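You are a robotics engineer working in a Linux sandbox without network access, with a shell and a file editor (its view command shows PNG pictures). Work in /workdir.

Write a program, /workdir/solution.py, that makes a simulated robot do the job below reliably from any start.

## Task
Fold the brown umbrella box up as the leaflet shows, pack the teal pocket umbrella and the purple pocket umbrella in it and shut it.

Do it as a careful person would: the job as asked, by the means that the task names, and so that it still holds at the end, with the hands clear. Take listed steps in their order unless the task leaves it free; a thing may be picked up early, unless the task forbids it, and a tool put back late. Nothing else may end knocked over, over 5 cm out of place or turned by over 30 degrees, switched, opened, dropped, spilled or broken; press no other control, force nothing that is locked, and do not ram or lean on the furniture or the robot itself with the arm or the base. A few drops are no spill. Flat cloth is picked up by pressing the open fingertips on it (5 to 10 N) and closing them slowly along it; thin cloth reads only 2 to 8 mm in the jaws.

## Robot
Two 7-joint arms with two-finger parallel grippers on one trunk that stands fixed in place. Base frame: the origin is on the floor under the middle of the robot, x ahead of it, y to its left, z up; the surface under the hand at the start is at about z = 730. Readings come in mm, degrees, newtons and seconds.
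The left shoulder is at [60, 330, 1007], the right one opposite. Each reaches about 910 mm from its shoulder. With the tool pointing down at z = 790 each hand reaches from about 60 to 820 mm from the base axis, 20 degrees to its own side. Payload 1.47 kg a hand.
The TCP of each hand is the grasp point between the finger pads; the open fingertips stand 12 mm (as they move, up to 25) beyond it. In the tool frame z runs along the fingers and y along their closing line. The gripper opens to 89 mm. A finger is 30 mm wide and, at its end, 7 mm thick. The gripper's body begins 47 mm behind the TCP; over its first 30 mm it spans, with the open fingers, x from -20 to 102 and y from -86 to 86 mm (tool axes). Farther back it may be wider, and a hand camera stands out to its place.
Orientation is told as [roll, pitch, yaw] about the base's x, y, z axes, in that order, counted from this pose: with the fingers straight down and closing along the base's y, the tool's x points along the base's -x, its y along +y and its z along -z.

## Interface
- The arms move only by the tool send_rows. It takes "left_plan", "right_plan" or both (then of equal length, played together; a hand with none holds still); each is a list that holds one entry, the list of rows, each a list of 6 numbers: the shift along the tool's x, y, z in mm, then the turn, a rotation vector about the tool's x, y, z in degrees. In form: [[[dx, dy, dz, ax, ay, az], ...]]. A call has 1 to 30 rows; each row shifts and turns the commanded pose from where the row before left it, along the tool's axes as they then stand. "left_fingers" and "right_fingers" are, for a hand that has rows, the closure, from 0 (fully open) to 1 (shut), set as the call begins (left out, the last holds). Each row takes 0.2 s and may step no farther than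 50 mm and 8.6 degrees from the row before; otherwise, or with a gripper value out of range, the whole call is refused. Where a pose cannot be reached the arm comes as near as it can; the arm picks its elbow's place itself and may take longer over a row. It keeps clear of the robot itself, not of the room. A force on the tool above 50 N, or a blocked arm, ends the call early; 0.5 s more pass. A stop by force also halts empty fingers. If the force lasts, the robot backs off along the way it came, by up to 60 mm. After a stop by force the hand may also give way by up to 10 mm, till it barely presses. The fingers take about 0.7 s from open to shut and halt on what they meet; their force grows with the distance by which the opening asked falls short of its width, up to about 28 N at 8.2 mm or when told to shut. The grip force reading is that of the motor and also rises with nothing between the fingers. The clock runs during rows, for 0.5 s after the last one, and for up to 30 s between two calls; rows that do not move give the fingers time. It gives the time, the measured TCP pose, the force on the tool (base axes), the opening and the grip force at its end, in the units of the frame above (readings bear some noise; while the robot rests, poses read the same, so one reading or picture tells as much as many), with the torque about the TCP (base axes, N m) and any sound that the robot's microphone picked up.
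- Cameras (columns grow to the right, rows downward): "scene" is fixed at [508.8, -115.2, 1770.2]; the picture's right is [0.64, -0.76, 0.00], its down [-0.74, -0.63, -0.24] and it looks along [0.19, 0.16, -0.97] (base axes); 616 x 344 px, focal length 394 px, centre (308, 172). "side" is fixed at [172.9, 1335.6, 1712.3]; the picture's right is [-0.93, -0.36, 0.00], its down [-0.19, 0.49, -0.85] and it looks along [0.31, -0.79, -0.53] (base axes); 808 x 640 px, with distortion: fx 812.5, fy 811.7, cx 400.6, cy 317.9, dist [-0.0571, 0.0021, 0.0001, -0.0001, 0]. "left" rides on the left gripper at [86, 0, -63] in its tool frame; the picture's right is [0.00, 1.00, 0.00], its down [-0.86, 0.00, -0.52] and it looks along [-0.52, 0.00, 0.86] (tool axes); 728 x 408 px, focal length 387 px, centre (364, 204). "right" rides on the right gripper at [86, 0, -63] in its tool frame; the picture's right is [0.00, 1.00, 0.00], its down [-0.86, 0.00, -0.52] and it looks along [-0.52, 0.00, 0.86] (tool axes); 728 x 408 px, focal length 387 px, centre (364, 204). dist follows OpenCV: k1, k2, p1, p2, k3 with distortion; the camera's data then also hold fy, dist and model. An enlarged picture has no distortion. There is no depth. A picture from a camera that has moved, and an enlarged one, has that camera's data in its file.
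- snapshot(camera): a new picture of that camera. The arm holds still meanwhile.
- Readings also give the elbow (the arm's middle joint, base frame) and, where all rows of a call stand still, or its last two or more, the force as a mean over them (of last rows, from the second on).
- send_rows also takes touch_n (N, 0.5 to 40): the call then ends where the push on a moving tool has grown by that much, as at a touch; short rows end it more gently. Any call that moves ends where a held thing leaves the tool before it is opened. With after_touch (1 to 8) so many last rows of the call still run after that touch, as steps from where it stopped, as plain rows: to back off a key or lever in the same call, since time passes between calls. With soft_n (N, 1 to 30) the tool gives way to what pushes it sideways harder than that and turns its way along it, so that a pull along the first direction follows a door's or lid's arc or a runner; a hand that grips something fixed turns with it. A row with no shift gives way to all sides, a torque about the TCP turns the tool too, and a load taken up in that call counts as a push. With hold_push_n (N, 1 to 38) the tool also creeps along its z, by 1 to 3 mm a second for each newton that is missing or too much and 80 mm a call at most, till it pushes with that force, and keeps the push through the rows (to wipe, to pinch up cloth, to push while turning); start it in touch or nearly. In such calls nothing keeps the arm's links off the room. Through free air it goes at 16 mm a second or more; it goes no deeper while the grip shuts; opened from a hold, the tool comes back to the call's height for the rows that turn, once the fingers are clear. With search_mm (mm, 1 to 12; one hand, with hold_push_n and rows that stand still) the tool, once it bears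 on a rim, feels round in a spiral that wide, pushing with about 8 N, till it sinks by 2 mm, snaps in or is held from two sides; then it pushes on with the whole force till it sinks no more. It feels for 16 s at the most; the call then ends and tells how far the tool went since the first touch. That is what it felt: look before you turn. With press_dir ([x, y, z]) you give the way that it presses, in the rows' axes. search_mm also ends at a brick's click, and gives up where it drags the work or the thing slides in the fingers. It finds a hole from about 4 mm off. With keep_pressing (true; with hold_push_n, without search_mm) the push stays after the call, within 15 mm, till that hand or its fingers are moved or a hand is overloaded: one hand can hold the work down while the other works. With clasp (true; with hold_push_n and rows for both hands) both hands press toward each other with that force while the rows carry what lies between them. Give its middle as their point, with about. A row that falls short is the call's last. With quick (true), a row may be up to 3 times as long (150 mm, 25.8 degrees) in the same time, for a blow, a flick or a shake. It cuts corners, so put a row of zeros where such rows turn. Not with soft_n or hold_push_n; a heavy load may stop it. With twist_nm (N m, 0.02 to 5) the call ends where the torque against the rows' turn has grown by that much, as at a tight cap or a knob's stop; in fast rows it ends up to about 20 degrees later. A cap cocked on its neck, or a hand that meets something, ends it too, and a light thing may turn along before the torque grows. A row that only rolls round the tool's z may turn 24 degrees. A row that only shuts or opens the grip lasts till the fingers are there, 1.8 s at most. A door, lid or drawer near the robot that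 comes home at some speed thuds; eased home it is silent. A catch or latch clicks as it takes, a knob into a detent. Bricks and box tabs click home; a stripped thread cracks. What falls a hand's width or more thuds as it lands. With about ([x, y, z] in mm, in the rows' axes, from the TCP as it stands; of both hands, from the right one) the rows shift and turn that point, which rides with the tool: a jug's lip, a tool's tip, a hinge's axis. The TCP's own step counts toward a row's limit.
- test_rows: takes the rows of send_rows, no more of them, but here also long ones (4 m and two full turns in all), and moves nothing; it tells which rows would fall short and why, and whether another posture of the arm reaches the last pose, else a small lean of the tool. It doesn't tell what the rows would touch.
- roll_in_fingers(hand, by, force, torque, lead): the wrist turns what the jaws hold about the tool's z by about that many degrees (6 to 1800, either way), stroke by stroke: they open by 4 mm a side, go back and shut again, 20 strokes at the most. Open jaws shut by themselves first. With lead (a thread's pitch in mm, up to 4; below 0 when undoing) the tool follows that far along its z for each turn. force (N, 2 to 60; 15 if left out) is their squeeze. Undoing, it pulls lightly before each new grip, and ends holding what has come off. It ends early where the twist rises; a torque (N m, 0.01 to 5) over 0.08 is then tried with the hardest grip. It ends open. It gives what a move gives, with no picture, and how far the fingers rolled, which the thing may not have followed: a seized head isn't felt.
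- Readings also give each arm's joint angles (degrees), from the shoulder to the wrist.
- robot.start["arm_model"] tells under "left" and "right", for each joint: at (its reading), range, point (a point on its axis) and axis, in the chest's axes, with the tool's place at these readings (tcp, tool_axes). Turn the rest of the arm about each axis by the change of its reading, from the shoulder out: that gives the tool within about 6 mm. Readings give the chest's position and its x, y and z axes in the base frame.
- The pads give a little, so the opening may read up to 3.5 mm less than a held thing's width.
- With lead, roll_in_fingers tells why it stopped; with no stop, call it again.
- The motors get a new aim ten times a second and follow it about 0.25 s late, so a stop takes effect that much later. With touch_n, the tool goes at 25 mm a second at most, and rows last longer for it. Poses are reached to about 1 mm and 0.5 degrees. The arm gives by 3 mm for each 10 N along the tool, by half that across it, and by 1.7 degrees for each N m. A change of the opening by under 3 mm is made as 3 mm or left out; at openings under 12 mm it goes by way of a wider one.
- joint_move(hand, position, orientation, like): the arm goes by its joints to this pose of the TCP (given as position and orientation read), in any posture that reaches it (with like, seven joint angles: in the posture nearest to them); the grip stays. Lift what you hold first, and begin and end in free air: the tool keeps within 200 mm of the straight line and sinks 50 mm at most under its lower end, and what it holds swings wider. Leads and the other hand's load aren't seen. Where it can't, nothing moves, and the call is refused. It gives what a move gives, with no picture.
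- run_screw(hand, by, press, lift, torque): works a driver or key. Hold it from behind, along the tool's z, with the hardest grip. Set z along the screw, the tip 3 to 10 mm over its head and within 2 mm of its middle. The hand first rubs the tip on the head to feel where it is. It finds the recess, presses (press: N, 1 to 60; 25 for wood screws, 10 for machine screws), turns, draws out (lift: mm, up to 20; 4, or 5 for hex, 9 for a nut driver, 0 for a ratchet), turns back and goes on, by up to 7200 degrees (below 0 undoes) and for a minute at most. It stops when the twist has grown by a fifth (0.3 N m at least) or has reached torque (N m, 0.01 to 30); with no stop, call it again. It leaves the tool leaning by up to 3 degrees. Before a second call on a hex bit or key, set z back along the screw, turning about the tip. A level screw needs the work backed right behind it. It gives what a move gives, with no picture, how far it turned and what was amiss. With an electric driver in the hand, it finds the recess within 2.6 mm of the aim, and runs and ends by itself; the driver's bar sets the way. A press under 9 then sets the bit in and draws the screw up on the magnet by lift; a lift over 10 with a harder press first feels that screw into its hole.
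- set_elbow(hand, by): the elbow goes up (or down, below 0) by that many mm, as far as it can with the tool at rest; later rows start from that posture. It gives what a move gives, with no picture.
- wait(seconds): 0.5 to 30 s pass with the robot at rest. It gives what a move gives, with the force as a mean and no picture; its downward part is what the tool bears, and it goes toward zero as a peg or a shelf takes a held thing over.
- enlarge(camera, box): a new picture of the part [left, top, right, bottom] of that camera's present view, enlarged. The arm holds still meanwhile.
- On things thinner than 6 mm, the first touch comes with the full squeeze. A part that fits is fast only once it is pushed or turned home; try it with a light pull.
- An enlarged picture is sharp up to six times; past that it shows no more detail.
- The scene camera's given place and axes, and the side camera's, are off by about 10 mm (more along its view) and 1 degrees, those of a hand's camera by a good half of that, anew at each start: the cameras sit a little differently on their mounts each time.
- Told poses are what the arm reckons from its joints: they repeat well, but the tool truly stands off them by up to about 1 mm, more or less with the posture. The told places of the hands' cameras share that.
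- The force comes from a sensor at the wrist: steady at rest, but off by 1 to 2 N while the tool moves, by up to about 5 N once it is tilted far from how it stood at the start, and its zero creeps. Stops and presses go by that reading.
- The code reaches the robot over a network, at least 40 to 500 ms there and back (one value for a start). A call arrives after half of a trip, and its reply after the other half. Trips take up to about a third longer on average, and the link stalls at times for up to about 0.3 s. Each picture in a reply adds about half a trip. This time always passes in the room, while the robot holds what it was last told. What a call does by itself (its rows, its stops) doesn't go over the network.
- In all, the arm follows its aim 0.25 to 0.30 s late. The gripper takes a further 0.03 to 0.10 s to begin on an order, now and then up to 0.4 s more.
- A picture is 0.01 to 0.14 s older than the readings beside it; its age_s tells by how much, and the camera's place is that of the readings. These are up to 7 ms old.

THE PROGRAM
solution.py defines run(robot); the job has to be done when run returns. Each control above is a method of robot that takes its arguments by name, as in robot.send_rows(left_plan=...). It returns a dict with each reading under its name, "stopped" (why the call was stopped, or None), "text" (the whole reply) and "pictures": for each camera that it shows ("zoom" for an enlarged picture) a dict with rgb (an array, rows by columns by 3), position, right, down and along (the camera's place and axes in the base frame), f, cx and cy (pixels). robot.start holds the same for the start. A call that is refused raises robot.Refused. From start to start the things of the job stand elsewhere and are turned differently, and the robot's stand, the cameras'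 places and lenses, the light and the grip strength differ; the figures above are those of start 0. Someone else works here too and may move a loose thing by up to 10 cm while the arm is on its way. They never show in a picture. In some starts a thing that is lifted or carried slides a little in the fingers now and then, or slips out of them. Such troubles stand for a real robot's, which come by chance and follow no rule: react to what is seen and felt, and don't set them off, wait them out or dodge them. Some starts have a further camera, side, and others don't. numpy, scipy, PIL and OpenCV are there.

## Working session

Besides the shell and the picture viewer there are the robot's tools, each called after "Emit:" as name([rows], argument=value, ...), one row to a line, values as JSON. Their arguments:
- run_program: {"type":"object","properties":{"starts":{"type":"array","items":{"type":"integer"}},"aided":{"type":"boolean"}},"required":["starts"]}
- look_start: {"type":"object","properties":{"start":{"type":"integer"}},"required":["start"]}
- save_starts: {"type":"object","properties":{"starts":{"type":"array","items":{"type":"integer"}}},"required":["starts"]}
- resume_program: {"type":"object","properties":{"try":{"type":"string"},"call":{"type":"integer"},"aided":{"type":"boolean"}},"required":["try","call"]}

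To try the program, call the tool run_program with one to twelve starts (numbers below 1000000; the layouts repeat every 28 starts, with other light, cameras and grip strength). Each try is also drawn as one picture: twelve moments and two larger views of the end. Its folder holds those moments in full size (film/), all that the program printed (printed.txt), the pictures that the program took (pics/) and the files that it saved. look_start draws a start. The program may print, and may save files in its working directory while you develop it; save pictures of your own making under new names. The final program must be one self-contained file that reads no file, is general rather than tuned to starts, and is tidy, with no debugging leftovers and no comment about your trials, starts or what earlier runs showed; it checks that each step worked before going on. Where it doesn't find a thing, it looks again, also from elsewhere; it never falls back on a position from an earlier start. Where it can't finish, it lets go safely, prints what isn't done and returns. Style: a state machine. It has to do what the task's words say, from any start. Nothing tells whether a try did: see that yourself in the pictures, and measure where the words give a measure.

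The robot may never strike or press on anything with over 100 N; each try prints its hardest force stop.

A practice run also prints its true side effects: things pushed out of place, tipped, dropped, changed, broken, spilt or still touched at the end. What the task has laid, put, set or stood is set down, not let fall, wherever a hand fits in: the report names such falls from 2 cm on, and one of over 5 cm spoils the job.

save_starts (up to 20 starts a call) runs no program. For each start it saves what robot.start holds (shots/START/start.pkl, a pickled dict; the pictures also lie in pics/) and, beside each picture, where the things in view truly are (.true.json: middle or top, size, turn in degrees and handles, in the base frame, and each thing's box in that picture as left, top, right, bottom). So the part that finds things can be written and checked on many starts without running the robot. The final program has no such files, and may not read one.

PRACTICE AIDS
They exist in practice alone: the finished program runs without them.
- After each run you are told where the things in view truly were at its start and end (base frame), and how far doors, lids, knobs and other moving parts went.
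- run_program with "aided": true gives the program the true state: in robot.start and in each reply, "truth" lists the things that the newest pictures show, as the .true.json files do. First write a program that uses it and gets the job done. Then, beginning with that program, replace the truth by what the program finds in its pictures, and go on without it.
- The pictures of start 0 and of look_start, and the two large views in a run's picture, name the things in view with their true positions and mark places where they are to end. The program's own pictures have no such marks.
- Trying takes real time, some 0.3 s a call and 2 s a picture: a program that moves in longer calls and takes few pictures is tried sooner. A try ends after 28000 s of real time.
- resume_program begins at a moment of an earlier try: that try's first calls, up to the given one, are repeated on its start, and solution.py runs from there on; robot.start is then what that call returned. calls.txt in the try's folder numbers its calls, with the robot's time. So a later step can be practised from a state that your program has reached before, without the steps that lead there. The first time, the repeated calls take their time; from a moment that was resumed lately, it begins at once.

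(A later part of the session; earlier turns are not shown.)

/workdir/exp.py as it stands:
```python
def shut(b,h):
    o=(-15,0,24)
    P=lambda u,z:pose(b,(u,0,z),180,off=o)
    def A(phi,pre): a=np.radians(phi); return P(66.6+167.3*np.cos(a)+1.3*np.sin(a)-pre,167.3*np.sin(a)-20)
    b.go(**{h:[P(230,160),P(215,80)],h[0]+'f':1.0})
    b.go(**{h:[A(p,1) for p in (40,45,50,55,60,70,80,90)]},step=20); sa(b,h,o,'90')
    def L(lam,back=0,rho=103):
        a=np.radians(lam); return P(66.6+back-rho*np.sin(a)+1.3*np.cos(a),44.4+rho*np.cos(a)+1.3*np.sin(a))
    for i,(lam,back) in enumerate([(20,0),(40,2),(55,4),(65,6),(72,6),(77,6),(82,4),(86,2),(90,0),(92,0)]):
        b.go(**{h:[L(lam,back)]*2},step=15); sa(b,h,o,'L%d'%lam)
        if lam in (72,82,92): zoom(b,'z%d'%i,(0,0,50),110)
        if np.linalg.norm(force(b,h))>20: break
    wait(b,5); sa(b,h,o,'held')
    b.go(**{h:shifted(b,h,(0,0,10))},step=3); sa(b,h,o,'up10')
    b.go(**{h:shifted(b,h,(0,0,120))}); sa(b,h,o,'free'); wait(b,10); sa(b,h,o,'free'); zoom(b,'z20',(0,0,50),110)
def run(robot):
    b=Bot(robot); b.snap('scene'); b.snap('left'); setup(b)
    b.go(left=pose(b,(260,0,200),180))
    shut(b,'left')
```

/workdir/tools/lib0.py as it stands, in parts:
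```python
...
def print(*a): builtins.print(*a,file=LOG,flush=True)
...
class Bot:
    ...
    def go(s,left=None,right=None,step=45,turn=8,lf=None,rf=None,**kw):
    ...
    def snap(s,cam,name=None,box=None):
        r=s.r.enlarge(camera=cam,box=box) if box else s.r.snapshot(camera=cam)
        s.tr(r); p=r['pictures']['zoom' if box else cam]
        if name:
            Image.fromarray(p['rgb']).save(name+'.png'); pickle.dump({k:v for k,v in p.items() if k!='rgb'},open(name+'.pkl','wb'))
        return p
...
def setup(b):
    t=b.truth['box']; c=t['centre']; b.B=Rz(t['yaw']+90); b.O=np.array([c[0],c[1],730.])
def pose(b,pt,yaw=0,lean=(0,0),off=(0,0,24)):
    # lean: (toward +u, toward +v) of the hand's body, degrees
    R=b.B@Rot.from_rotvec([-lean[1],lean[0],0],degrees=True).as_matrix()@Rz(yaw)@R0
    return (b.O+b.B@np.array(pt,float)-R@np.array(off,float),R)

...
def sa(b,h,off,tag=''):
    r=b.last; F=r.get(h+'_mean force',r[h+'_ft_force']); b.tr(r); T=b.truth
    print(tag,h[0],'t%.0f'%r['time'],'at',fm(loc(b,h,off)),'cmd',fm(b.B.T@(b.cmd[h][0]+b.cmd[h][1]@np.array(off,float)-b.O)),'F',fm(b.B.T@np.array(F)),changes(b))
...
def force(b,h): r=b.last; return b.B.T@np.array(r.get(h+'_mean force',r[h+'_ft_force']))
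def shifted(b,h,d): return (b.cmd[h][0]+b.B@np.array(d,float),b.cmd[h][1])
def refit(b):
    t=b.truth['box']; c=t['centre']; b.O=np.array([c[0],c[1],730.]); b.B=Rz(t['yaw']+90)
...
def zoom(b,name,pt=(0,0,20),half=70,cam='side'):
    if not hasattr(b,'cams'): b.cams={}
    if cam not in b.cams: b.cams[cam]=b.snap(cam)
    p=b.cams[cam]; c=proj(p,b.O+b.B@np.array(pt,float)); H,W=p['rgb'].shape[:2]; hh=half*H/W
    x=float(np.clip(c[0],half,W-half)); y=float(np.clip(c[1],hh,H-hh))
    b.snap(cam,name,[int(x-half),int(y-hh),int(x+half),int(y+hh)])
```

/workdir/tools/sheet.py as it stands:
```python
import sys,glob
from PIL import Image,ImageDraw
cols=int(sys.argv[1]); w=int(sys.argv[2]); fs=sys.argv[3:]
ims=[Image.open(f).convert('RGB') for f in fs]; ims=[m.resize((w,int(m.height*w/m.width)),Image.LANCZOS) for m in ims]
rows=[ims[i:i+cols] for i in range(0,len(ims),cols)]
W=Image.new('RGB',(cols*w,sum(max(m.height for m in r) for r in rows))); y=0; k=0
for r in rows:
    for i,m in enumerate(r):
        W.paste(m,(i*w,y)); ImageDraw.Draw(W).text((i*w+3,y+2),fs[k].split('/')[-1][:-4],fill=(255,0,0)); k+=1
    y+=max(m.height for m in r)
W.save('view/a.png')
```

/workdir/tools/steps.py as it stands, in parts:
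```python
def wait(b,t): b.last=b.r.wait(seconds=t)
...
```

View /workdir/view/a.png

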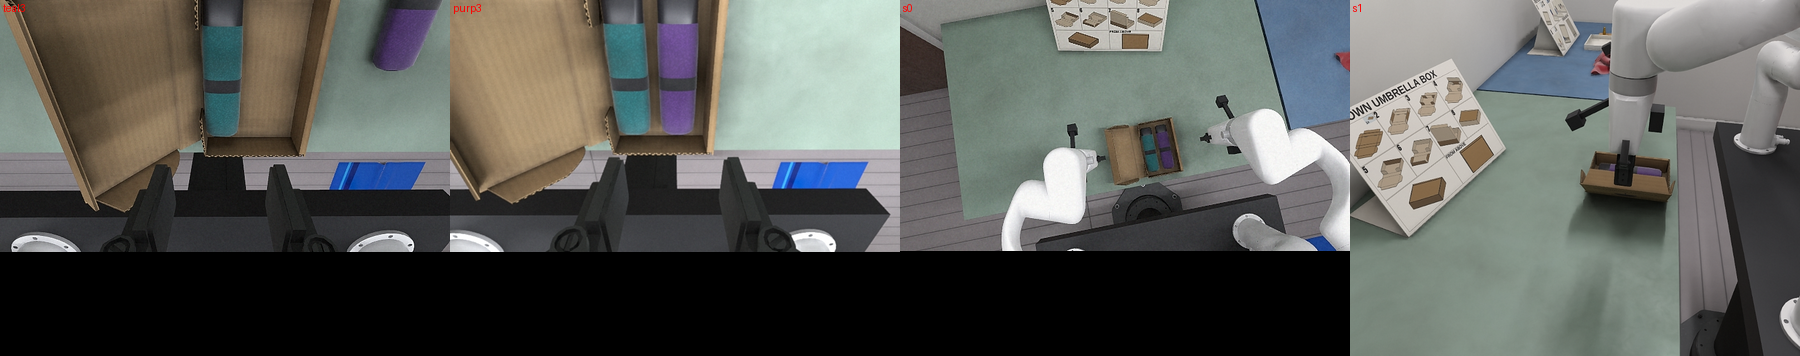

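```bash
cd /workdir; python3 - <<'E'
s=open('exp.py').read()
s=s.replace("[(20,0),(40,2),(55,4),(65,6),(72,6),(77,6),(82,4),(86,2),(90,0),(92,0)]","[(20,0),(40,0),(55,2),(68,2),(68,2),(68,8),(68,14),(74,14),(79,12),(84,8),(88,2),(90,0),(92,0)]")
s=s.replace("        if lam in (72,82,92)","        if i==3: wait(b,5); refit(b)\n        if lam in (74,84,92)")
open('exp.py','w').write(s)
E
cat tools/lib0.py tools/steps.py exp.py > solution.py
```

```text
(no output)
```

Emit:
resume_program(try="027_start6", call=235, aided=true)

```text
start 6: the program ran to its end; ended at 473 s after 24 calls; force stops 0; side effects: none; picture: runs/029_start6/film.png
truly, at the start (base frame, mm): brown umbrella box middle [475.0, 56.0, 731.0], turned -90.0 degrees; teal pocket umbrella middle [526.0, 321.0, 744.0], turned -71.0 degrees; brown umbrella box inside top [476.0, 56.0, 733.0], turned -90.0 degrees; purple pocket umbrella middle [518.0, -217.0, 744.0], turned -91.0 degrees; brown umbrella box right side middle [474.0, -67.0, 731.0], turned to 0.0 degrees (shut 90.0, open 0.0); brown umbrella box right front ear middle [384.0, -66.0, 731.0], turned to -0.0 degrees (shut 90.0, open 0.0); brown umbrella box left front ear middle [385.0, 180.0, 731.0], turned to -0.0 degrees (shut 90.0, open 0.0); brown umbrella box right back ear middle [561.0, -67.0, 731.0], turned to 0.0 degrees (shut 90.0, open 0.0); brown umbrella box left side middle [475.0, 180.0, 731.0], turned to 0.0 degrees (shut 90.0, open 0.0); brown umbrella box front wall middle [386.0, 57.0, 731.0], turned to -0.0 degrees (shut 90.0, open 0.0); brown umbrella box left back ear middle [563.0, 179.0, 731.0], turned to 0.0 degrees (shut 90.0, open 0.0); brown umbrella box wall top middle [361.0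, 57.0, 731.0], turned to -0.0 degrees (shut 90.0, open 0.0); brown umbrella box inner wall middle [337.0, 57.0, 731.0], turned to 0.0 degrees (shut 90.0, open 0.0); brown umbrella box right lid wing middle [648.0, -58.0, 731.0], turned to 0.0 degrees (shut 90.0, open 0.0); brown umbrella box back wall middle [563.0, 56.0, 731.0], turned to -0.0 degrees (shut 90.0, open 0.0); brown umbrella box left lid wing middle [649.0, 168.0, 731.0], turned to 0.0 degrees (shut 90.0, open 0.0)
truly, at the end (base frame, mm): brown umbrella box middle [433.0, -77.0, 731.0], turned 0.0 degrees; teal pocket umbrella middle [432.0, -39.0, 747.0], turned -90.0 degrees; brown umbrella box inside top [433.0, -75.0, 733.0], turned 0.0 degrees; purple pocket umbrella middle [431.0, -98.0, 747.0], turned -90.0 degrees; brown umbrella box lid flap middle [433.0, -7.0, 892.0], turned to 70.9 degrees (shut 90.0, open 0.0); brown umbrella box lid middle [433.0, 14.0, 826.0], turned to 43.5 degrees (shut 90.0, open 0.0); brown umbrella box left lid wing middle [333.0, -2.0, 828.0], turned to 80.5 degrees (shut 90.0, open 0.0); brown umbrella box right lid wing middle [532.0, -2.0, 828.0], turned to 82.9 degrees (shut 90.0, open 0.0); brown umbrella box wall top middle [433.0, -141.0, 775.0], turned to 87.7 degrees (shut 90.0, open 0.0); brown umbrella box inner wall middle [433.0, -137.0, 754.0], turned to 91.4 degrees (shut 90.0, open 0.0); brown umbrella box front wall middle [433.0, -144.0, 753.0], turned to 89.3 degrees (shut 90.0, open 0.0); brown umbrella box back wall middle [433.0, 4.0, 748.0], turned to 50.0 degrees (shut 90.0, open 0.0); brown umbrella box left side middle [331.0, -77.0, 753.0], turned to 88.9 degrees (shut 90.0, open 0.0); brown umbrella box left back ear middle [355.0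, -14.0, 753.0], turned to 90.1 degrees (shut 90.0, open 0.0); brown umbrella box right back ear middle [510.0, -14.0, 753.0], turned to 90.1 degrees (shut 90.0, open 0.0); brown umbrella box right side middle [535.0, -77.0, 753.0], turned to 89.1 degrees (shut 90.0, open 0.0)
truly, parts that move: brown umbrella box right side turns from 90 (shut) to 0 (open) degrees: 0 at the start, 0 to 89.1 on the way, 89.1 at the end; brown umbrella box right front ear turns from 90 (shut) to 0 (open) degrees: -0 at the start, -0 to 89.5 on the way, 89.5 at the end; brown umbrella box left front ear turns from 90 (shut) to 0 (open) degrees: -0 at the start, -0 to 89.5 on the way, 89.5 at the end; brown umbrella box right back ear turns from 90 (shut) to 0 (open) degrees: 0 at the start, 0 to 90.1 on the way, 90.1 at the end; brown umbrella box left side turns from 90 (shut) to 0 (open) degrees: 0 at the start, 0 to 88.9 on the way, 88.9 at the end; brown umbrella box front wall turns from 90 (shut) to 0 (open) degrees: -0 at the start, -0 to 89.3 on the way, 89.3 at the end; brown umbrella box left back ear turns from 90 (shut) to 0 (open) degrees: 0 at the start, 0 to 90.1 on the way, 90.1 at the end; brown umbrella box wall top turns from 90 (shut) to 0 (open) degrees: -0 at the start, -0 to 87.7 on the way, 87.7 at the end
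```

```bash
cd /workdir; cat runs/029_start6/log.txt; python3 tools/sheet.py 4 450 $(ls -tr runs/029_start6/z*.png)
```

```text
90 l t435 at 66.5,0.5,147.9 cmd 66.9,0.0,147.3 F 0.7,-0.2,-0.2 bw=84 fw=89 iw=92 lbe=89 lfe=90 llw=80 ls=89 lid=10 lf=88 rbe=89 rfe=90 rlw=82 rs=89 wt=87 box=0,0,1/90/0
L20 l t436 at 32.2,-0.7,142.6 cmd 32.6,0.0,141.6 F 1.2,-0.8,0.6 bw=91 lbe=90 lid=16 rbe=90 box=-7,-1,1/90/0
L40 l t438 at 2.0,0.2,124.7 cmd 1.4,0.0,124.1 F 1.7,-0.5,0.5 lid=35 box=-8,-1,1/90/0
L55 l t439 at -15.1,0.1,105.0 cmd -15.0,-0.0,104.5 F 1.0,0.2,0.7 llw=86 lid=51 rlw=86
L68 l t440 at -26.1,-0.0,85.1 cmd -26.4,-0.0,84.2 F 0.9,-0.9,1.0 llw=87 lid=65 rlw=87
L68 l t447 at -26.1,0.2,84.7 cmd -26.4,-0.0,84.2 F 0.6,0.1,0.5 lid=67 box=0,0,1/90/0
L68 l t448 at -21.1,-0.4,85.3 cmd -20.4,-0.0,84.2 F -0.2,-0.3,1.4 bw=90 lid=66
L68 l t449 at -13.9,-0.6,84.7 cmd -14.4,-0.0,84.2 F 0.5,-0.9,1.0 lid=64
L74 l t450 at -18.1,0.2,74.8 cmd -18.1,-0.0,74.0 F 0.6,0.3,1.5 bw=91 lid=71
L79 l t452 at -22.1,-1.8,71.6 cmd -22.3,-0.0,65.3 F 3.9,1.2,8.7 iw=91 lid=73 lf=87 wt=88 box=-3,-1,1/90/0
L84 l t453 at -28.4,-4.2,71.3 cmd -27.7,-0.0,56.5 F 8.2,3.4,22.8 box=-9,-4,1/90/0
held l t459 at -27.7,-1.2,58.7 cmd -27.7,-0.0,56.5 F 6.5,2.4,20.1 lid=81 lf=58
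up10 l t461 at -26.8,0.2,66.6 cmd -27.7,-0.0,66.5 F 0.7,0.0,0.2 bw=90 lid=76 lf=71
free l t462 at -27.4,0.3,186.9 cmd -27.7,-0.0,186.5 F 0.2,-0.2,-0.5 bw=50 llw=80 lid=44 rlw=83
free l t472 at -27.6,0.2,186.8 cmd -27.7,-0.0,186.5 F 0.2,-0.0,-0.3 
```

View /workdir/view/a.png

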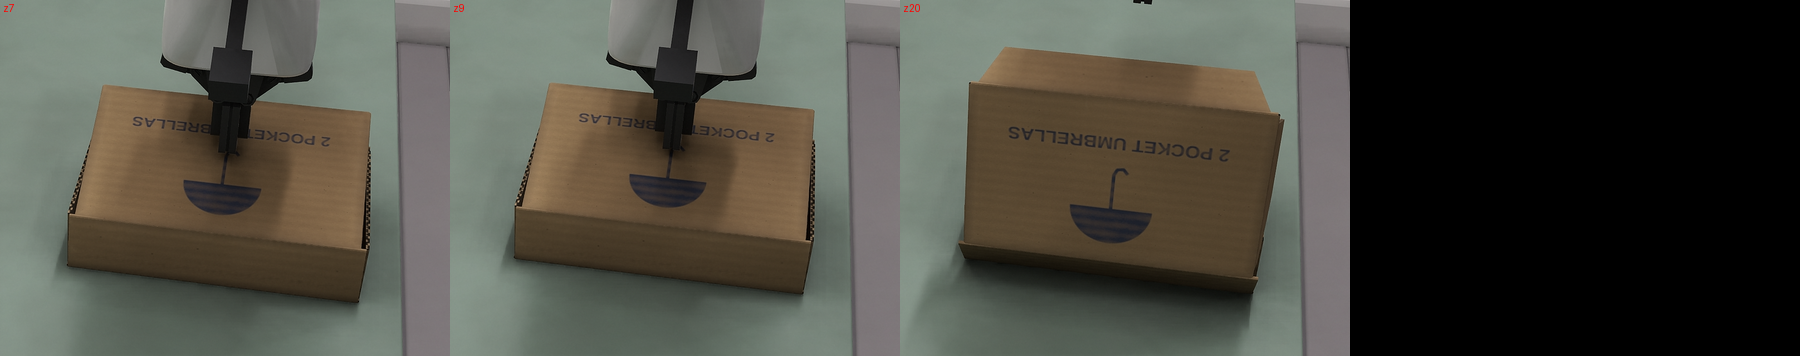

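```bash
cd /workdir; cat > exp.py <<'E'
def shut(b,h):
    o=(-15,0,24)
    P=lambda u,z:pose(b,(u,0,z),180,off=o)
    G=lambda u,z:pose(b,(u,0,z),-360,(-25,0),off=o)
    def A(phi,pre): a=np.radians(phi); return P(66.6+167.3*np.cos(a)+1.3*np.sin(a)-pre,167.3*np.sin(a)-20)
    b.go(**{h:[P(230,160),P(215,80)],h[0]+'f':1.0},right=[G(-110,120),G(-90,63)],rf=1.0)
    b.go(**{h:[A(p,1) for p in (40,45,50,55,60,70,80,90)]},step=20); sa(b,h,o,'90')
    def L(lam,back=0,rho=95):
        a=np.radians(lam); return P(66.6+back-rho*np.sin(a)+1.3*np.cos(a),44.4+rho*np.cos(a)+1.3*np.sin(a))
    b.go(**{h:[L(x) for x in (10,20,30,40,50,60)]},step=15); sa(b,h,o,'L60'); refit(b)
    b.go(**{h:[L(70)]*2},step=15); sa(b,h,o,'L70')
    b.go(right=[G(-70,63),G(-54,63),G(-54,63)],step=8); sa(b,'right',o,'guide')
    for i,lam in enumerate([75,79,83,87,90,92,94]):
        if lam==83: b.go(right=[G(-70,63),G(-100,70)],step=15); sa(b,'right',o,'away')
        b.go(**{h:[L(lam)]*2},step=15); sa(b,h,o,'L%d'%lam)
        if lam in (79,92): zoom(b,'z%d'%i,(0,0,50),110)
        if np.linalg.norm(force(b,h))>20: break
    wait(b,5); sa(b,h,o,'held')
    b.go(**{h:shifted(b,h,(0,0,10))},step=3); sa(b,h,o,'up10')
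    b.go(**{h:shifted(b,h,(0,0,120))}); sa(b,h,o,'free'); wait(b,10); sa(b,h,o,'free'); zoom(b,'z20',(0,0,50),110)
def run(robot):
    b=Bot(robot); b.snap('scene'); b.snap('left'); setup(b)
    b.go(left=pose(b,(260,0,200),180),right=pose(b,(-160,0,200),-360))
    shut(b,'left')
E
cat tools/lib0.py tools/steps.py exp.py > solution.py
```

```text
(no output)
```

Emit:
resume_program(try="027_start6", call=235, aided=true)

```text
start 6: the program ran to its end; ended at 471 s after 24 calls; force stops 0; side effects: none; picture: runs/030_start6/film.png
truly, at the start (base frame, mm): brown umbrella box middle [475.0, 56.0, 731.0], turned -90.0 degrees; teal pocket umbrella middle [526.0, 321.0, 744.0], turned -71.0 degrees; brown umbrella box inside top [476.0, 56.0, 733.0], turned -90.0 degrees; purple pocket umbrella middle [518.0, -217.0, 744.0], turned -91.0 degrees; brown umbrella box right side middle [474.0, -67.0, 731.0], turned to 0.0 degrees (shut 90.0, open 0.0); brown umbrella box right front ear middle [384.0, -66.0, 731.0], turned to -0.0 degrees (shut 90.0, open 0.0); brown umbrella box left front ear middle [385.0, 180.0, 731.0], turned to -0.0 degrees (shut 90.0, open 0.0); brown umbrella box right back ear middle [561.0, -67.0, 731.0], turned to 0.0 degrees (shut 90.0, open 0.0); brown umbrella box left side middle [475.0, 180.0, 731.0], turned to 0.0 degrees (shut 90.0, open 0.0); brown umbrella box front wall middle [386.0, 57.0, 731.0], turned to -0.0 degrees (shut 90.0, open 0.0); brown umbrella box left back ear middle [563.0, 179.0, 731.0], turned to 0.0 degrees (shut 90.0, open 0.0); brown umbrella box wall top middle [361.0, 57.0, 731.0], turned to -0.0 degrees (shut 90.0, open 0.0); brown umbrella box inner wall middle [337.0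, 57.0, 731.0], turned to 0.0 degrees (shut 90.0, open 0.0); brown umbrella box right lid wing middle [648.0, -58.0, 731.0], turned to 0.0 degrees (shut 90.0, open 0.0); brown umbrella box back wall middle [563.0, 56.0, 731.0], turned to -0.0 degrees (shut 90.0, open 0.0); brown umbrella box left lid wing middle [649.0, 168.0, 731.0], turned to 0.0 degrees (shut 90.0, open 0.0)
truly, at the end (base frame, mm): brown umbrella box middle [429.0, -77.0, 731.0], turned 0.0 degrees; teal pocket umbrella middle [428.0, -39.0, 747.0], turned -90.0 degrees; brown umbrella box inside top [429.0, -75.0, 733.0], turned 0.0 degrees; purple pocket umbrella middle [427.0, -98.0, 747.0], turned -90.0 degrees; brown umbrella box wall top middle [429.0, -141.0, 775.0], turned to 87.4 degrees (shut 90.0, open 0.0); brown umbrella box front wall middle [429.0, -144.0, 753.0], turned to 89.3 degrees (shut 90.0, open 0.0); brown umbrella box lid flap middle [429.0, -132.0, 762.0], turned to 87.9 degrees (shut 90.0, open 0.0); brown umbrella box inner wall middle [429.0, -137.0, 754.0], turned to 91.6 degrees (shut 90.0, open 0.0); brown umbrella box left front ear middle [354.0, -140.0, 753.0], turned to 89.5 degrees (shut 90.0, open 0.0); brown umbrella box lid middle [429.0, -70.0, 777.0], turned to 91.1 degrees (shut 90.0, open 0.0); brown umbrella box right lid wing middle [527.0, -73.0, 761.0], turned to 87.4 degrees (shut 90.0, open 0.0); brown umbrella box left lid wing middle [331.0, -73.0, 761.0], turned to 87.4 degrees (shut 90.0, open 0.0); brown umbrella box right side middle [531.0, -77.0, 753.0], turned to 89.4 degrees (shut 90.0, open 0.0); brown umbrella box left side middle [327.0, -77.0, 753.0], turned to 89.4 degrees (shut 90.0, open 0.0); brown umbrella box back wall middle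 [429.0, -9.0, 753.0], turned to 86.9 degrees (shut 90.0, open 0.0); brown umbrella box right back ear middle [506.0, -14.0, 753.0], turned to 89.3 degrees (shut 90.0, open 0.0)
truly, parts that move: brown umbrella box right side turns from 90 (shut) to 0 (open) degrees: 0 at the start, 0 to 89.4 on the way, 89.4 at the end; brown umbrella box right front ear turns from 90 (shut) to 0 (open) degrees: -0 at the start, -0 to 89.5 on the way, 89.5 at the end; brown umbrella box left front ear turns from 90 (shut) to 0 (open) degrees: -0 at the start, -0 to 89.5 on the way, 89.5 at the end; brown umbrella box right back ear turns from 90 (shut) to 0 (open) degrees: 0 at the start, 0 to 90.1 on the way, 89.3 at the end; brown umbrella box left side turns from 90 (shut) to 0 (open) degrees: 0 at the start, 0 to 89.4 on the way, 89.4 at the end; brown umbrella box front wall turns from 90 (shut) to 0 (open) degrees: -0 at the start, -0 to 89.3 on the way, 89.3 at the end; brown umbrella box left back ear turns from 90 (shut) to 0 (open) degrees: 0 at the start, 0 to 90.1 on the way, 90 at the end; brown umbrella box wall top turns from 90 (shut) to 0 (open) degrees: -0 at the start, -0 to 87.4 on the way, 87.4 at the end
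```

```bash
cd /workdir; cat runs/030_start6/log.txt; python3 tools/sheet.py 4 450 $(ls -tr runs/030_start6/z*.png)
```

```text
90 l t436 at 67.4,-0.8,148.4 cmd 66.9,0.0,147.3 F 1.1,-0.1,0.4 bw=83 fw=89 iw=92 lfe=90 llw=80 ls=89 lid=10 lf=88 rfe=90 rlw=82 rs=89 wt=87 box=0,0,1/90/0
L60 l t439 at -14.6,-0.9,94.6 cmd -15.0,-0.0,93.0 F 0.6,0.3,2.4 bw=91 lbe=90 llw=86 lid=53 rbe=90 rlw=86 box=-16,-1,1/90/0
L70 l t440 at -21.3,-0.9,79.2 cmd -22.2,-0.0,78.1 F 0.7,0.1,0.7 llw=87 lid=68 rlw=87 box=-1,0,1/90/0
guide r t442 at -54.7,0.1,62.5 cmd -54.0,-0.0,63.0 F -1.3,-0.1,0.1 lf=102
L75 l t443 at -24.0,-0.8,71.3 cmd -24.8,-0.0,70.2 F 2.5,-0.5,2.4 lid=74 lf=101
L79 l t444 at -26.1,-0.9,67.6 cmd -26.4,-0.0,63.8 F 3.4,0.3,4.8 lid=76 lf=100
away r t446 at -100.7,0.3,69.6 cmd -100.0,-0.0,70.0 F 0.1,0.1,-0.1 lid=78 lf=97
L83 l t447 at -26.6,-0.5,58.6 cmd -27.5,-0.0,57.3 F 0.6,0.0,0.7 bw=90 lid=82 lf=96
L87 l t448 at -27.6,-0.8,52.0 cmd -28.2,-0.0,50.7 F -0.4,-0.2,1.6 bw=91 lid=86 lf=94
L90 l t450 at -27.6,-0.7,46.8 cmd -28.4,-0.0,45.7 F -0.9,-0.0,1.0 lid=89 lf=91
L92 l t451 at -27.7,-0.7,44.9 cmd -28.4,-0.0,42.4 F 0.2,0.2,3.3 lid=90 lf=90
L94 l t452 at -27.6,-0.6,42.5 cmd -28.3,-0.0,39.1 F 1.1,1.6,5.6 llw=88 lid=92 lf=88 rlw=88
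held l t458 at -27.6,-0.7,42.5 cmd -28.3,-0.0,39.1 F 1.0,1.5,5.7 
up10 l t459 at -27.1,-0.7,49.8 cmd -28.3,-0.0,49.1 F 0.1,0.0,-0.5 bw=87 llw=87 lid=91 rlw=87
free l t460 at -27.3,-0.3,169.6 cmd -28.3,-0.0,169.1 F 0.3,-0.1,0.0 
free l t471 at -27.5,-0.6,169.6 cmd -28.3,-0.0,169.1 F 0.1,0.0,-0.2 
```

View /workdir/view/a.png

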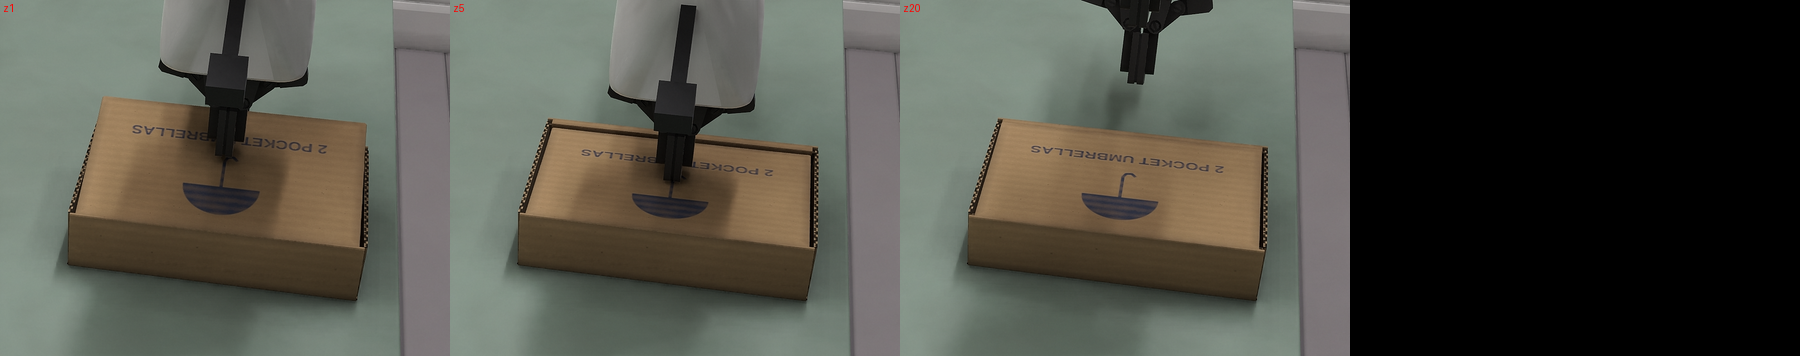

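```bash
cd /workdir; cp exp.py tools/exp_shut.py
cat tools/lay.py; python3 tools/lay.py; python3 - <<'E'
import pickle
for k in (0,1,2,5,9,14):
    s=pickle.load(open(f'/workdir/shots/{k}/start.pkl','rb'))
    print(k,s['left_position'],s['left_orientation'],s['right_position'],s['right_orientation'],s['chest position'],{c:(p['rgb'].shape,round(p['f'],1),[x for x in p if x not in('rgb','position','right','down','along','f','cx','cy')]) for c,p in s['pictures'].items()})
print([k for k in s])
E
```

```text
import json,glob,numpy as np
for s in range(28):
    T={}
    for f in glob.glob(f'shots/{s}/pics/*.true.json'):
        for t in json.load(open(f))['things']: T[t['name']]=t
    b=T['brown umbrella box']; c=np.array(b['centre'][:2]); o=f"{s:2d} c {c} dir {b['yaw']+90:4.0f}"
    e=[]
    for n,sg in(('teal',1),('purple',-1)):
        u=T.get(n+' pocket umbrella')
        if not u: o+=' none'; continue
        d=np.array(u['centre'][:2])-c; a=np.radians(u['yaw']+90)
        h=85*abs(np.sin(a))+23*abs(np.cos(a)); e.append(abs(d[1])-h)
        o+=f" | {n} {d} {np.degrees(a):4.0f} inner {e[-1]:.0f}"
    print(o,'corr %.0f'%sum(e),[k for k in T if 'umbrella' not in k])
 0 c [607.  -7.] dir   29 | teal [-11. 286.]  -15 inner 242 | purple [  -1. -269.]   18 inner 221 corr 463 []
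 1 c [536.  41.] dir  -18 | teal [ 44. 227.]  -10 inner 190 | purple [  16. -320.]   -9 inner 284 corr 474 []
 2 c [540. -34.] dir  -18 | teal [ 46. 275.]  -13 inner 233 | purple [  14. -255.]  -21 inner 203 corr 437 []
 3 c [ 583. -110.] dir   36 | teal [ 14. 284.]    1 inner 260 | purple [  25. -233.]   37 inner 163 corr 423 []
 4 c [538. -46.] dir  -24 | teal [ 38. 279.]   -2 inner 253 | purple [  16. -242.]    2 inner 216 corr 469 []
 5 c [566.  -5.] dir   15 | teal [-23. 227.]   16 inner 181 | purple [  -2. -317.]  -12 inner 277 corr 458 []
 6 c [475.  56.] dir    0 | teal [ 51. 265.]   19 inner 216 | purple [  43. -273.]   -1 inner 249 corr 464 []
 7 c [524.  27.] dir    0 | teal [ 43. 265.]  -18 inner 217 | purple [  43. -279.]  -23 inner 225 corr 441 []
 8 c [554.  61.] dir   25 | teal [-15. 272.]  -26 inner 214 | purple [ -16. -249.]   -1 inner 225 corr 439 []
 9 c [514. -11.] dir  -27 | teal [ 31. 270.]  -32 inner 205 | purple [ -27. -293.]   -8 inner 258 corr 464 []
10 c [580.  53.] dir  -15 | teal [ -3. 261.]   14 inner 218 | purple [ -24. -267.]  -15 inner 223 corr 441 []
11 c [ 572. -109.] dir    5 | teal [  1. 279.]  -29 inner 218 | purple [  -5. -253.]  -10 inner 216 corr 433 []
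12 c [508. -22.] dir   25 | teal [ 12. 266.]   13 inner 224 | purple [   9. -272.]    0 inner 249 corr 473 []
13 c [483.  -7.] dir  -24 | teal [ 14. 273.]  -10 inner 236 | purple [   6. -235.]  -20 inner 184 corr 420 []
14 c [481.  25.] dir   13 | teal [  7. 248.]    5 inner 218 | purple [  36. -267.]    7 inner 234 corr 451 ['box leaflet']
15 c [477.  41.] dir   15 | teal [ 27. 234.]    8 inner 199 | purple [  37. -277.]    7 inner 244 corr 443 []
16 c [590.   1.] dir    8 | teal [  5. 269.]   -8 inner 234 | purple [  -3. -265.]  -18 inner 217 corr 451 []
17 c [522. 124.] dir   19 | teal [ 71. 273.]  -38 inner 203 | purple [  35. -300.]  -24 inner 244 corr 447 []
18 c [ 517. -100.] dir  -25 | teal [ 18. 303.]    7 inner 270 | purple [ -29. -251.]   -6 inner 219 corr 489 []
19 c [575.  42.] dir  -16 | teal [-21. 274.]   12 inner 234 | purple [ -19. -249.]    0 inner 226 corr 460 []
20 c [537. -94.] dir  -18 | teal [ 41. 314.]   17 inner 267 | purple [  12. -275.]    5 inner 245 corr 512 []
21 c [598.  -4.] dir   25 | teal [  9. 294.]  -26 inner 236 | purple [  14. -241.]  -26 inner 183 corr 419 []
22 c [545.  -7.] dir   22 | teal [ 29. 270.]    0 inner 247 | purple [  22. -238.]  -23 inner 184 corr 431 []
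23 c [550. -72.] dir  -18 | teal [-13. 258.]  -12 inner 218 | purple [  12. -279.]   13 inner 237 corr 455 []
24 c [566.  44.] dir    4 | teal [ 25. 250.]  -24 inner 194 | purple [ -30. -305.]  -19 inner 256 corr 450 []
25 c [553.  34.] dir   20 | teal [ 34. 257.]  -12 inner 217 | purple [ -12. -284.]  -27 inner 225 corr 442 []
26 c [485.   7.] dir   28 | teal [ 36. 287.]   -2 inner 261 | purple [  25. -284.]   15 inner 240 corr 501 []
27 c [537. -13.] dir  -19 | teal [ 35. 253.]  -23 inner 199 | purple [  31. -294.]  -30 inner 232 corr 430 []
0 [424.4, 185.9, 1010.1] [-0.1, -0.1, 0.1] [441.5, -141.6, 1021.4] [0.0, 0.0, -0.1] [0.0, 0.0, 1007.0] {'scene': ((344, 616, 3), 394.3, ['age_s']), 'right': ((408, 728, 3), 387.3, ['age_s']), 'left': ((408, 728, 3), 387.3, ['age_s']), 'side': ((640, 808, 3), 812.5, ['fy', 'dist', 'model', 'age_s'])}
1 [423.3, 187.5, 1020.8] [0.0, 0.0, 0.1] [430.4, -169.1, 1072.8] [0.0, -0.1, 0.0] [-0.0, -0.0, 1006.9] {'scene': ((344, 616, 3), 382.9, ['age_s']), 'right': ((408, 728, 3), 387.3, ['age_s']), 'left': ((408, 728, 3), 387.3, ['age_s']), 'side': ((640, 808, 3), 625.4, ['fy', 'dist', 'model', 'age_s'])}
2 [446.4, 125.3, 1059.2] [0.0, 0.0, 0.1] [415.4, -204.1, 1054.5] [0.0, 0.0, 0.0] [0.0, 0.0, 1006.9] {'scene': ((344, 616, 3), 434.4, ['age_s']), 'right': ((408, 728, 3), 387.3, ['age_s']), 'left': ((408, 728, 3), 387.3, ['age_s']), 'side': ((640, 808, 3), 812.5, ['fy', 'dist', 'model', 'age_s'])}
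5 [427.4, 178.1, 1044.8] [0.1, 0.0, 0.0] [341.6, -614.4, 1015.8] [0.0, 0.0, 0.0] [-0.0, -0.0, 1007.0] {'scene': ((344, 616, 3), 472.6, ['age_s']), 'right': ((408, 728, 3), 387.3, ['age_s']), 'left': ((408, 728, 3), 387.3, ['age_s']), 'side': ((640, 808, 3), 812.5, ['fy', 'dist', 'model', 'age_s'])}
9 [414.4, 205.9, 1042.4] [0.0, 0.0, 0.0] [430.4, -170.7, 1015.0] [0.0, -0.1, 0.1] [-0.0, -0.0, 1007.0] {'scene': ((344, 616, 3), 257.5, ['age_s']), 'right': ((408, 728, 3), 387.3, ['age_s']), 'left': ((408, 728, 3), 387.3, ['age_s']), 'side': ((640, 808, 3), 650.2, ['fy', 'dist', 'model', 'age_s'])}
14 [613.3, 253.2, 967.1] [0.0, 0.0, 0.0] [607.3, -229.4, 973.7] [0.0, 0.0, 0.1] [-0.1, -0.0, 1007.0] {'scene': ((344, 616, 3), 317.1, ['age_s']), 'right': ((408, 728, 3), 387.3, ['age_s']), 'left': ((408, 728, 3), 387.3, ['age_s']), 'side': ((640, 808, 3), 812.5, ['fy', 'dist', 'model', 'age_s'])}
['stopped', 'text', 'time', 'left_position', 'left_orientation', 'left_ft_force', 'left_torque', 'left_finger_gap', 'left_finger_force', 'left_joint angles', 'left_elbow', 'right_position', 'right_orientation', 'right_ft_force', 'right_torque', 'right_finger_gap', 'right_finger_force', 'right_joint angles', 'right_elbow', 'chest position', 'chest axes', 'pictures', 'arm_model']
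```

```bash
cd /workdir; python3 tools/sheet.py 5 380 $(for k in $(seq 0 27); do ls shots/$k/pics/*scene.png; done); cat tools/kin.py; python3 - <<'E'
import pickle
s=pickle.load(open('/workdir/shots/0/start.pkl','rb'))
print(s['arm_model']['left'])
E
```

```text
class Arm:
    def __init__(s,m,chest):
        s.q0=np.radians(m['at']); s.lim=np.radians(m['range']); s.pt=np.array(m['point'])+chest; s.ax=np.array(m['axis']); s.ax/=np.linalg.norm(s.ax,axis=1)[:,None]
        s.tcp=np.array(m['tcp'])+chest; s.Rt=Rot.from_matrix(np.array(m['tool_axes']).T).as_matrix()
    def fk(s,q):
        R=np.eye(3); t=np.zeros(3); P=[];A=[]
        Rs=Rot.from_rotvec(s.ax*(q-s.q0)[:,None]).as_matrix()
        for i in range(7):
            P.append(R@s.pt[i]+t); A.append(R@s.ax[i])
            t=R@(s.pt[i]-Rs[i]@s.pt[i])+t; R=R@Rs[i]
        return R@s.tcp+t,R@s.Rt,np.array(P),np.array(A)
    def ik(s,p,R,q,it=60,pull=None):
        q=q.copy()
        for k in range(it):
            x,Q,P,A=s.fk(q)
            e=np.r_[(p-x)/300,Rot.from_matrix(R@Q.T).as_rotvec()]
            if np.linalg.norm(e)<1e-4 and (pull is None or k>20): break
            J=np.vstack([np.cross(A,x-P).T/300,A.T])
            Ji=J.T@np.linalg.inv(J@J.T+1e-4*np.eye(6))
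            d=Ji@e
            if pull is not None and k<20: d+=(np.eye(7)-Ji@J)@(pull-q)*0.3
            d*=min(1,0.3/np.abs(d).max())
            q=np.clip(q+d,s.lim[:,0],s.lim[:,1])
        return q,np.linalg.norm(e)*300
{'at': [38.54, -17.06, -15.1, 126.7, -4.66, 69.77, -154.28], 'range': [[-175.0, 175.0], [-116.0, 118.0], [-175.0, 175.0], [-3.0, 181.0], [-175.0, 175.0], [-95.0, 178.0], [-175.0, 175.0]], 'point': [[60.0, 330.0, 0.0], [60.0, 330.0, 0.0], [-7.2, 383.6, 280.1], [39.2, 364.1, 295.0], [355.7, 218.8, 249.6], [355.7, 218.8, 249.6], [424.3, 185.8, 152.8]], 'axis': [[0.0, 0.0, -1.0], [0.623, 0.7822, 0.0], [0.2295, -0.1828, -0.956], [0.4067, 0.9103, -0.0764], [-0.8461, 0.4069, 0.3442], [0.4334, 0.9012, -0.0002], [-0.0015, 0.0009, 1.0]], 'slides': [False, False, False, False, False, False, False], 'tcp': [424.5, 185.7, 3.0], 'tool_axes': [[-1.0, -0.0007, -0.0015], [-0.0007, 1.0, -0.0009], [0.0015, -0.0009, -1.0]]}
```

View /workdir/view/a.png

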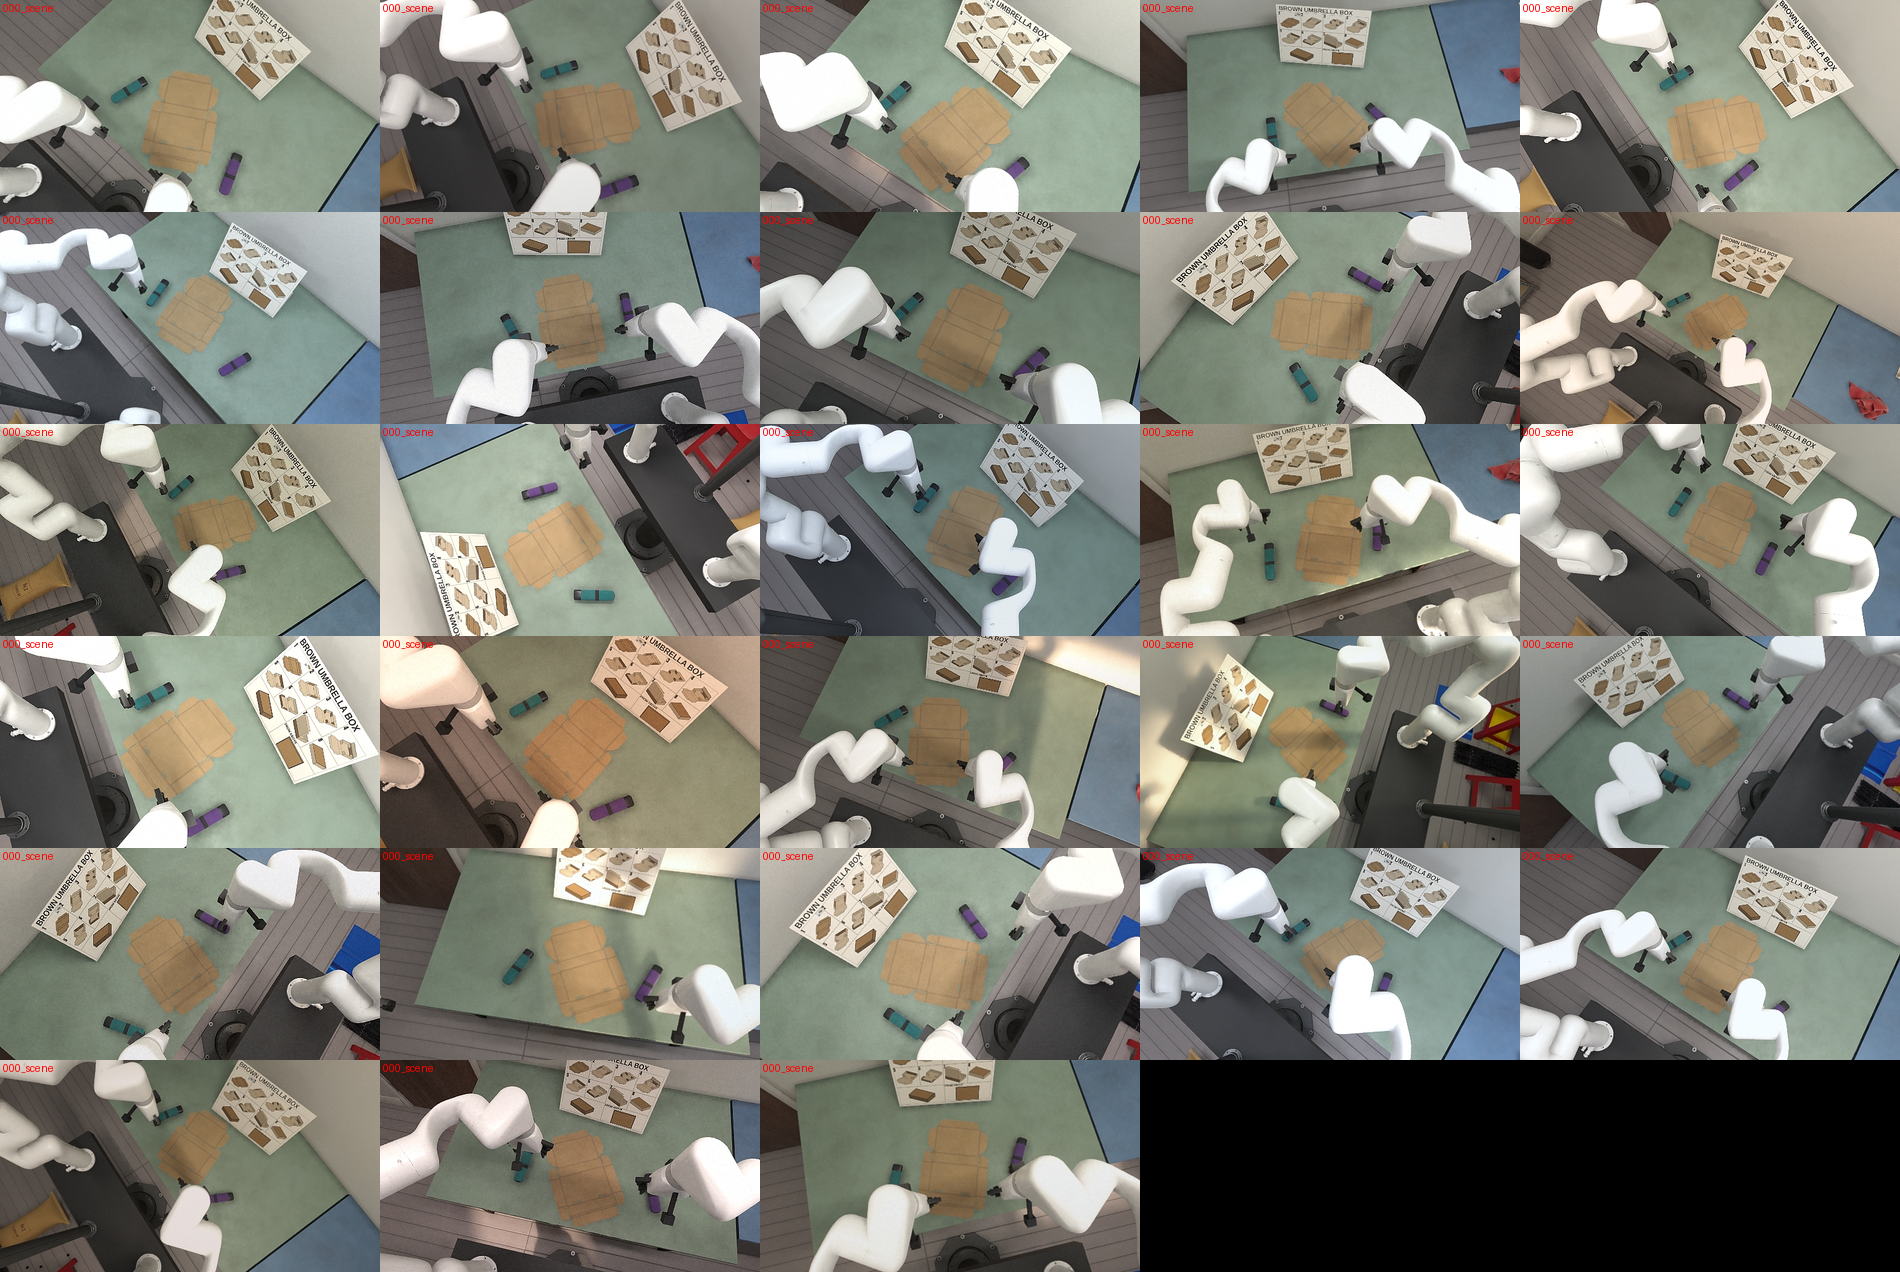

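```bash
cd /workdir; cat > tools/chroma.py <<'E'
import pickle,json,glob,numpy as np,cv2
np.set_printoptions(suppress=True,precision=2,linewidth=200)
def proj(p,X):
    d=np.asarray(X,float)-p['position']; z=d@p['along']
    return np.stack([p['cx']+p['f']*(d@p['right'])/z,p['cy']+p['f']*(d@p['down'])/z],-1)
for k in range(28):
    s=pickle.load(open(f'shots/{k}/start.pkl','rb')); T={}
    for f in glob.glob(f'shots/{k}/pics/*.true.json'):
        for t in json.load(open(f))['things']: T[t['name']]=t
    b=T['brown umbrella box']; c=np.array(b['centre']); a=np.radians(b['yaw']+90); U=np.array([np.cos(a),np.sin(a),0]); V=np.array([-np.sin(a),np.cos(a),0])
    for cam in ('left','right'):
        p=s['pictures'][cam]; im=cv2.GaussianBlur(p['rgb'].astype(np.float32),(0,0),1.0)+4
        F=np.dstack([np.log(im[...,0]/im[...,1]),np.log(im[...,1]/im[...,2]),im[...,1]])
        def samp(X):
            q=proj(p,X); ok=(q[:,0]>2)&(q[:,0]<725)&(q[:,1]>2)&(q[:,1]<255); q=q[ok].astype(int); return F[q[:,1],q[:,0]]
        g=np.mgrid[-100:220:5,-80:80:5].reshape(2,-1).T; C=samp(c+g[:,:1]*U+g[:,1:]*V)
        g=np.mgrid[130:260:5,150:175:3].reshape(2,-1).T; g=np.vstack([g,g*[1,-1]]); G=samp(c+g[:,:1]*U+g[:,1:]*V)
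        if len(C)<50 or len(G)<20: continue
        m=np.median(G,0); o=f'{k:2d}{cam[0]} table {m[:2]} {m[2]:.0f} a[{np.percentile(G[:,0]-m[0],95):.2f}] card {(np.median(C,0)-m)[:2]} lo {(np.percentile(C,3,0)-m)[:2]}'
        for n in('teal','purple'):
            u=T[n+' pocket umbrella']; a=np.radians(u['yaw']+90); d=np.array([np.cos(a),np.sin(a),0])
            X=np.array(u['centre'])+[0,0,14]+np.arange(-60,40,3)[:,None]*d; S=samp(X)
            if len(S)>15: o+=f' {n[0]} {(np.median(S,0)-m)[:2]} {np.median(S[:,2]):.0f}'
        if cam=='left' or k%3==0: print(o)
E
python3 tools/chroma.py
```

```text
 1l table [-0.12  0.07] 182 a[0.00] card [0.26 0.18] lo [0.25 0.16] t [-0.55 -0.12] 115
 2l table [-0.13  0.11] 189 a[0.01] card [0.27 0.15] lo [0.26 0.14] t [-0.49 -0.11] 127
 3l table [-0.1   0.12] 173 a[0.00] card [0.27 0.18] lo [0.24 0.14] t [-0.55 -0.11] 126
 3r table [-0.15  0.09] 163 a[0.01] card [0.28 0.17] lo [0.27 0.15] p [ 0.37 -0.56] 89
 6l table [-0.12  0.06] 172 a[0.01] card [0.27 0.18] lo [0.26 0.15] t [-0.44 -0.12] 113
 6r table [-0.12  0.06] 173 a[0.01] card [0.26 0.18] lo [0.25 0.15] p [ 0.38 -0.6 ] 71
 8l table [-0.1  0.1] 174 a[0.01] card [0.28 0.19] lo [0.26 0.16] t [-0.45 -0.11] 126
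 9r table [-0.09  0.15] 188 a[0.01] card [0.27 0.18] lo [0.26 0.15] p [ 0.38 -0.59] 84
12l table [-0.16  0.03] 171 a[0.01] card [0.28 0.18] lo [0.26 0.14] t [-0.51 -0.12] 122
13l table [-0.08  0.18] 163 a[0.00] card [0.27 0.19] lo [0.27 0.17]
14l table [-0.13  0.1 ] 173 a[0.01] card [0.27 0.19] lo [0.26 0.17]
15l table [-0.09  0.14] 170 a[0.01] card [0.27 0.18] lo [0.26 0.16] t [-0.52 -0.11] 105
17l table [-0.1   0.15] 141 a[0.01] card [0.29 0.19] lo [0.27 0.16] t [-0.39 -0.11] 105 p [ 0.36 -0.39] 104
18r table [-0.14  0.15] 186 a[0.02] card [0.28 0.2 ] lo [0.25 0.16] p [ 0.42 -0.59] 90
22l table [-0.15  0.05] 180 a[0.01] card [0.27 0.17] lo [0.26 0.15] t [-0.47 -0.11] 132
23l table [-0.13  0.06] 150 a[0.17] card [0.27 0.18] lo [0.26 0.16] t [-0.51 -0.12] 98
25l table [-0.14  0.14] 133 a[0.01] card [0.29 0.18] lo [0.28 0.16] t [-0.46 -0.12] 96
26l table [-0.09  0.14] 144 a[0.01] card [0.29 0.18] lo [0.27 0.16] t [-0.52 -0.12] 94
27l table [-0.07  0.16] 192 a[0.01] card [0.26 0.18] lo [0.26 0.16] t [-0.47 -0.11] 126
27r table [-0.1   0.16] 186 a[0.01] card [0.26 0.18] lo [0.25 0.16] p [ 0.35 -0.55] 90
```

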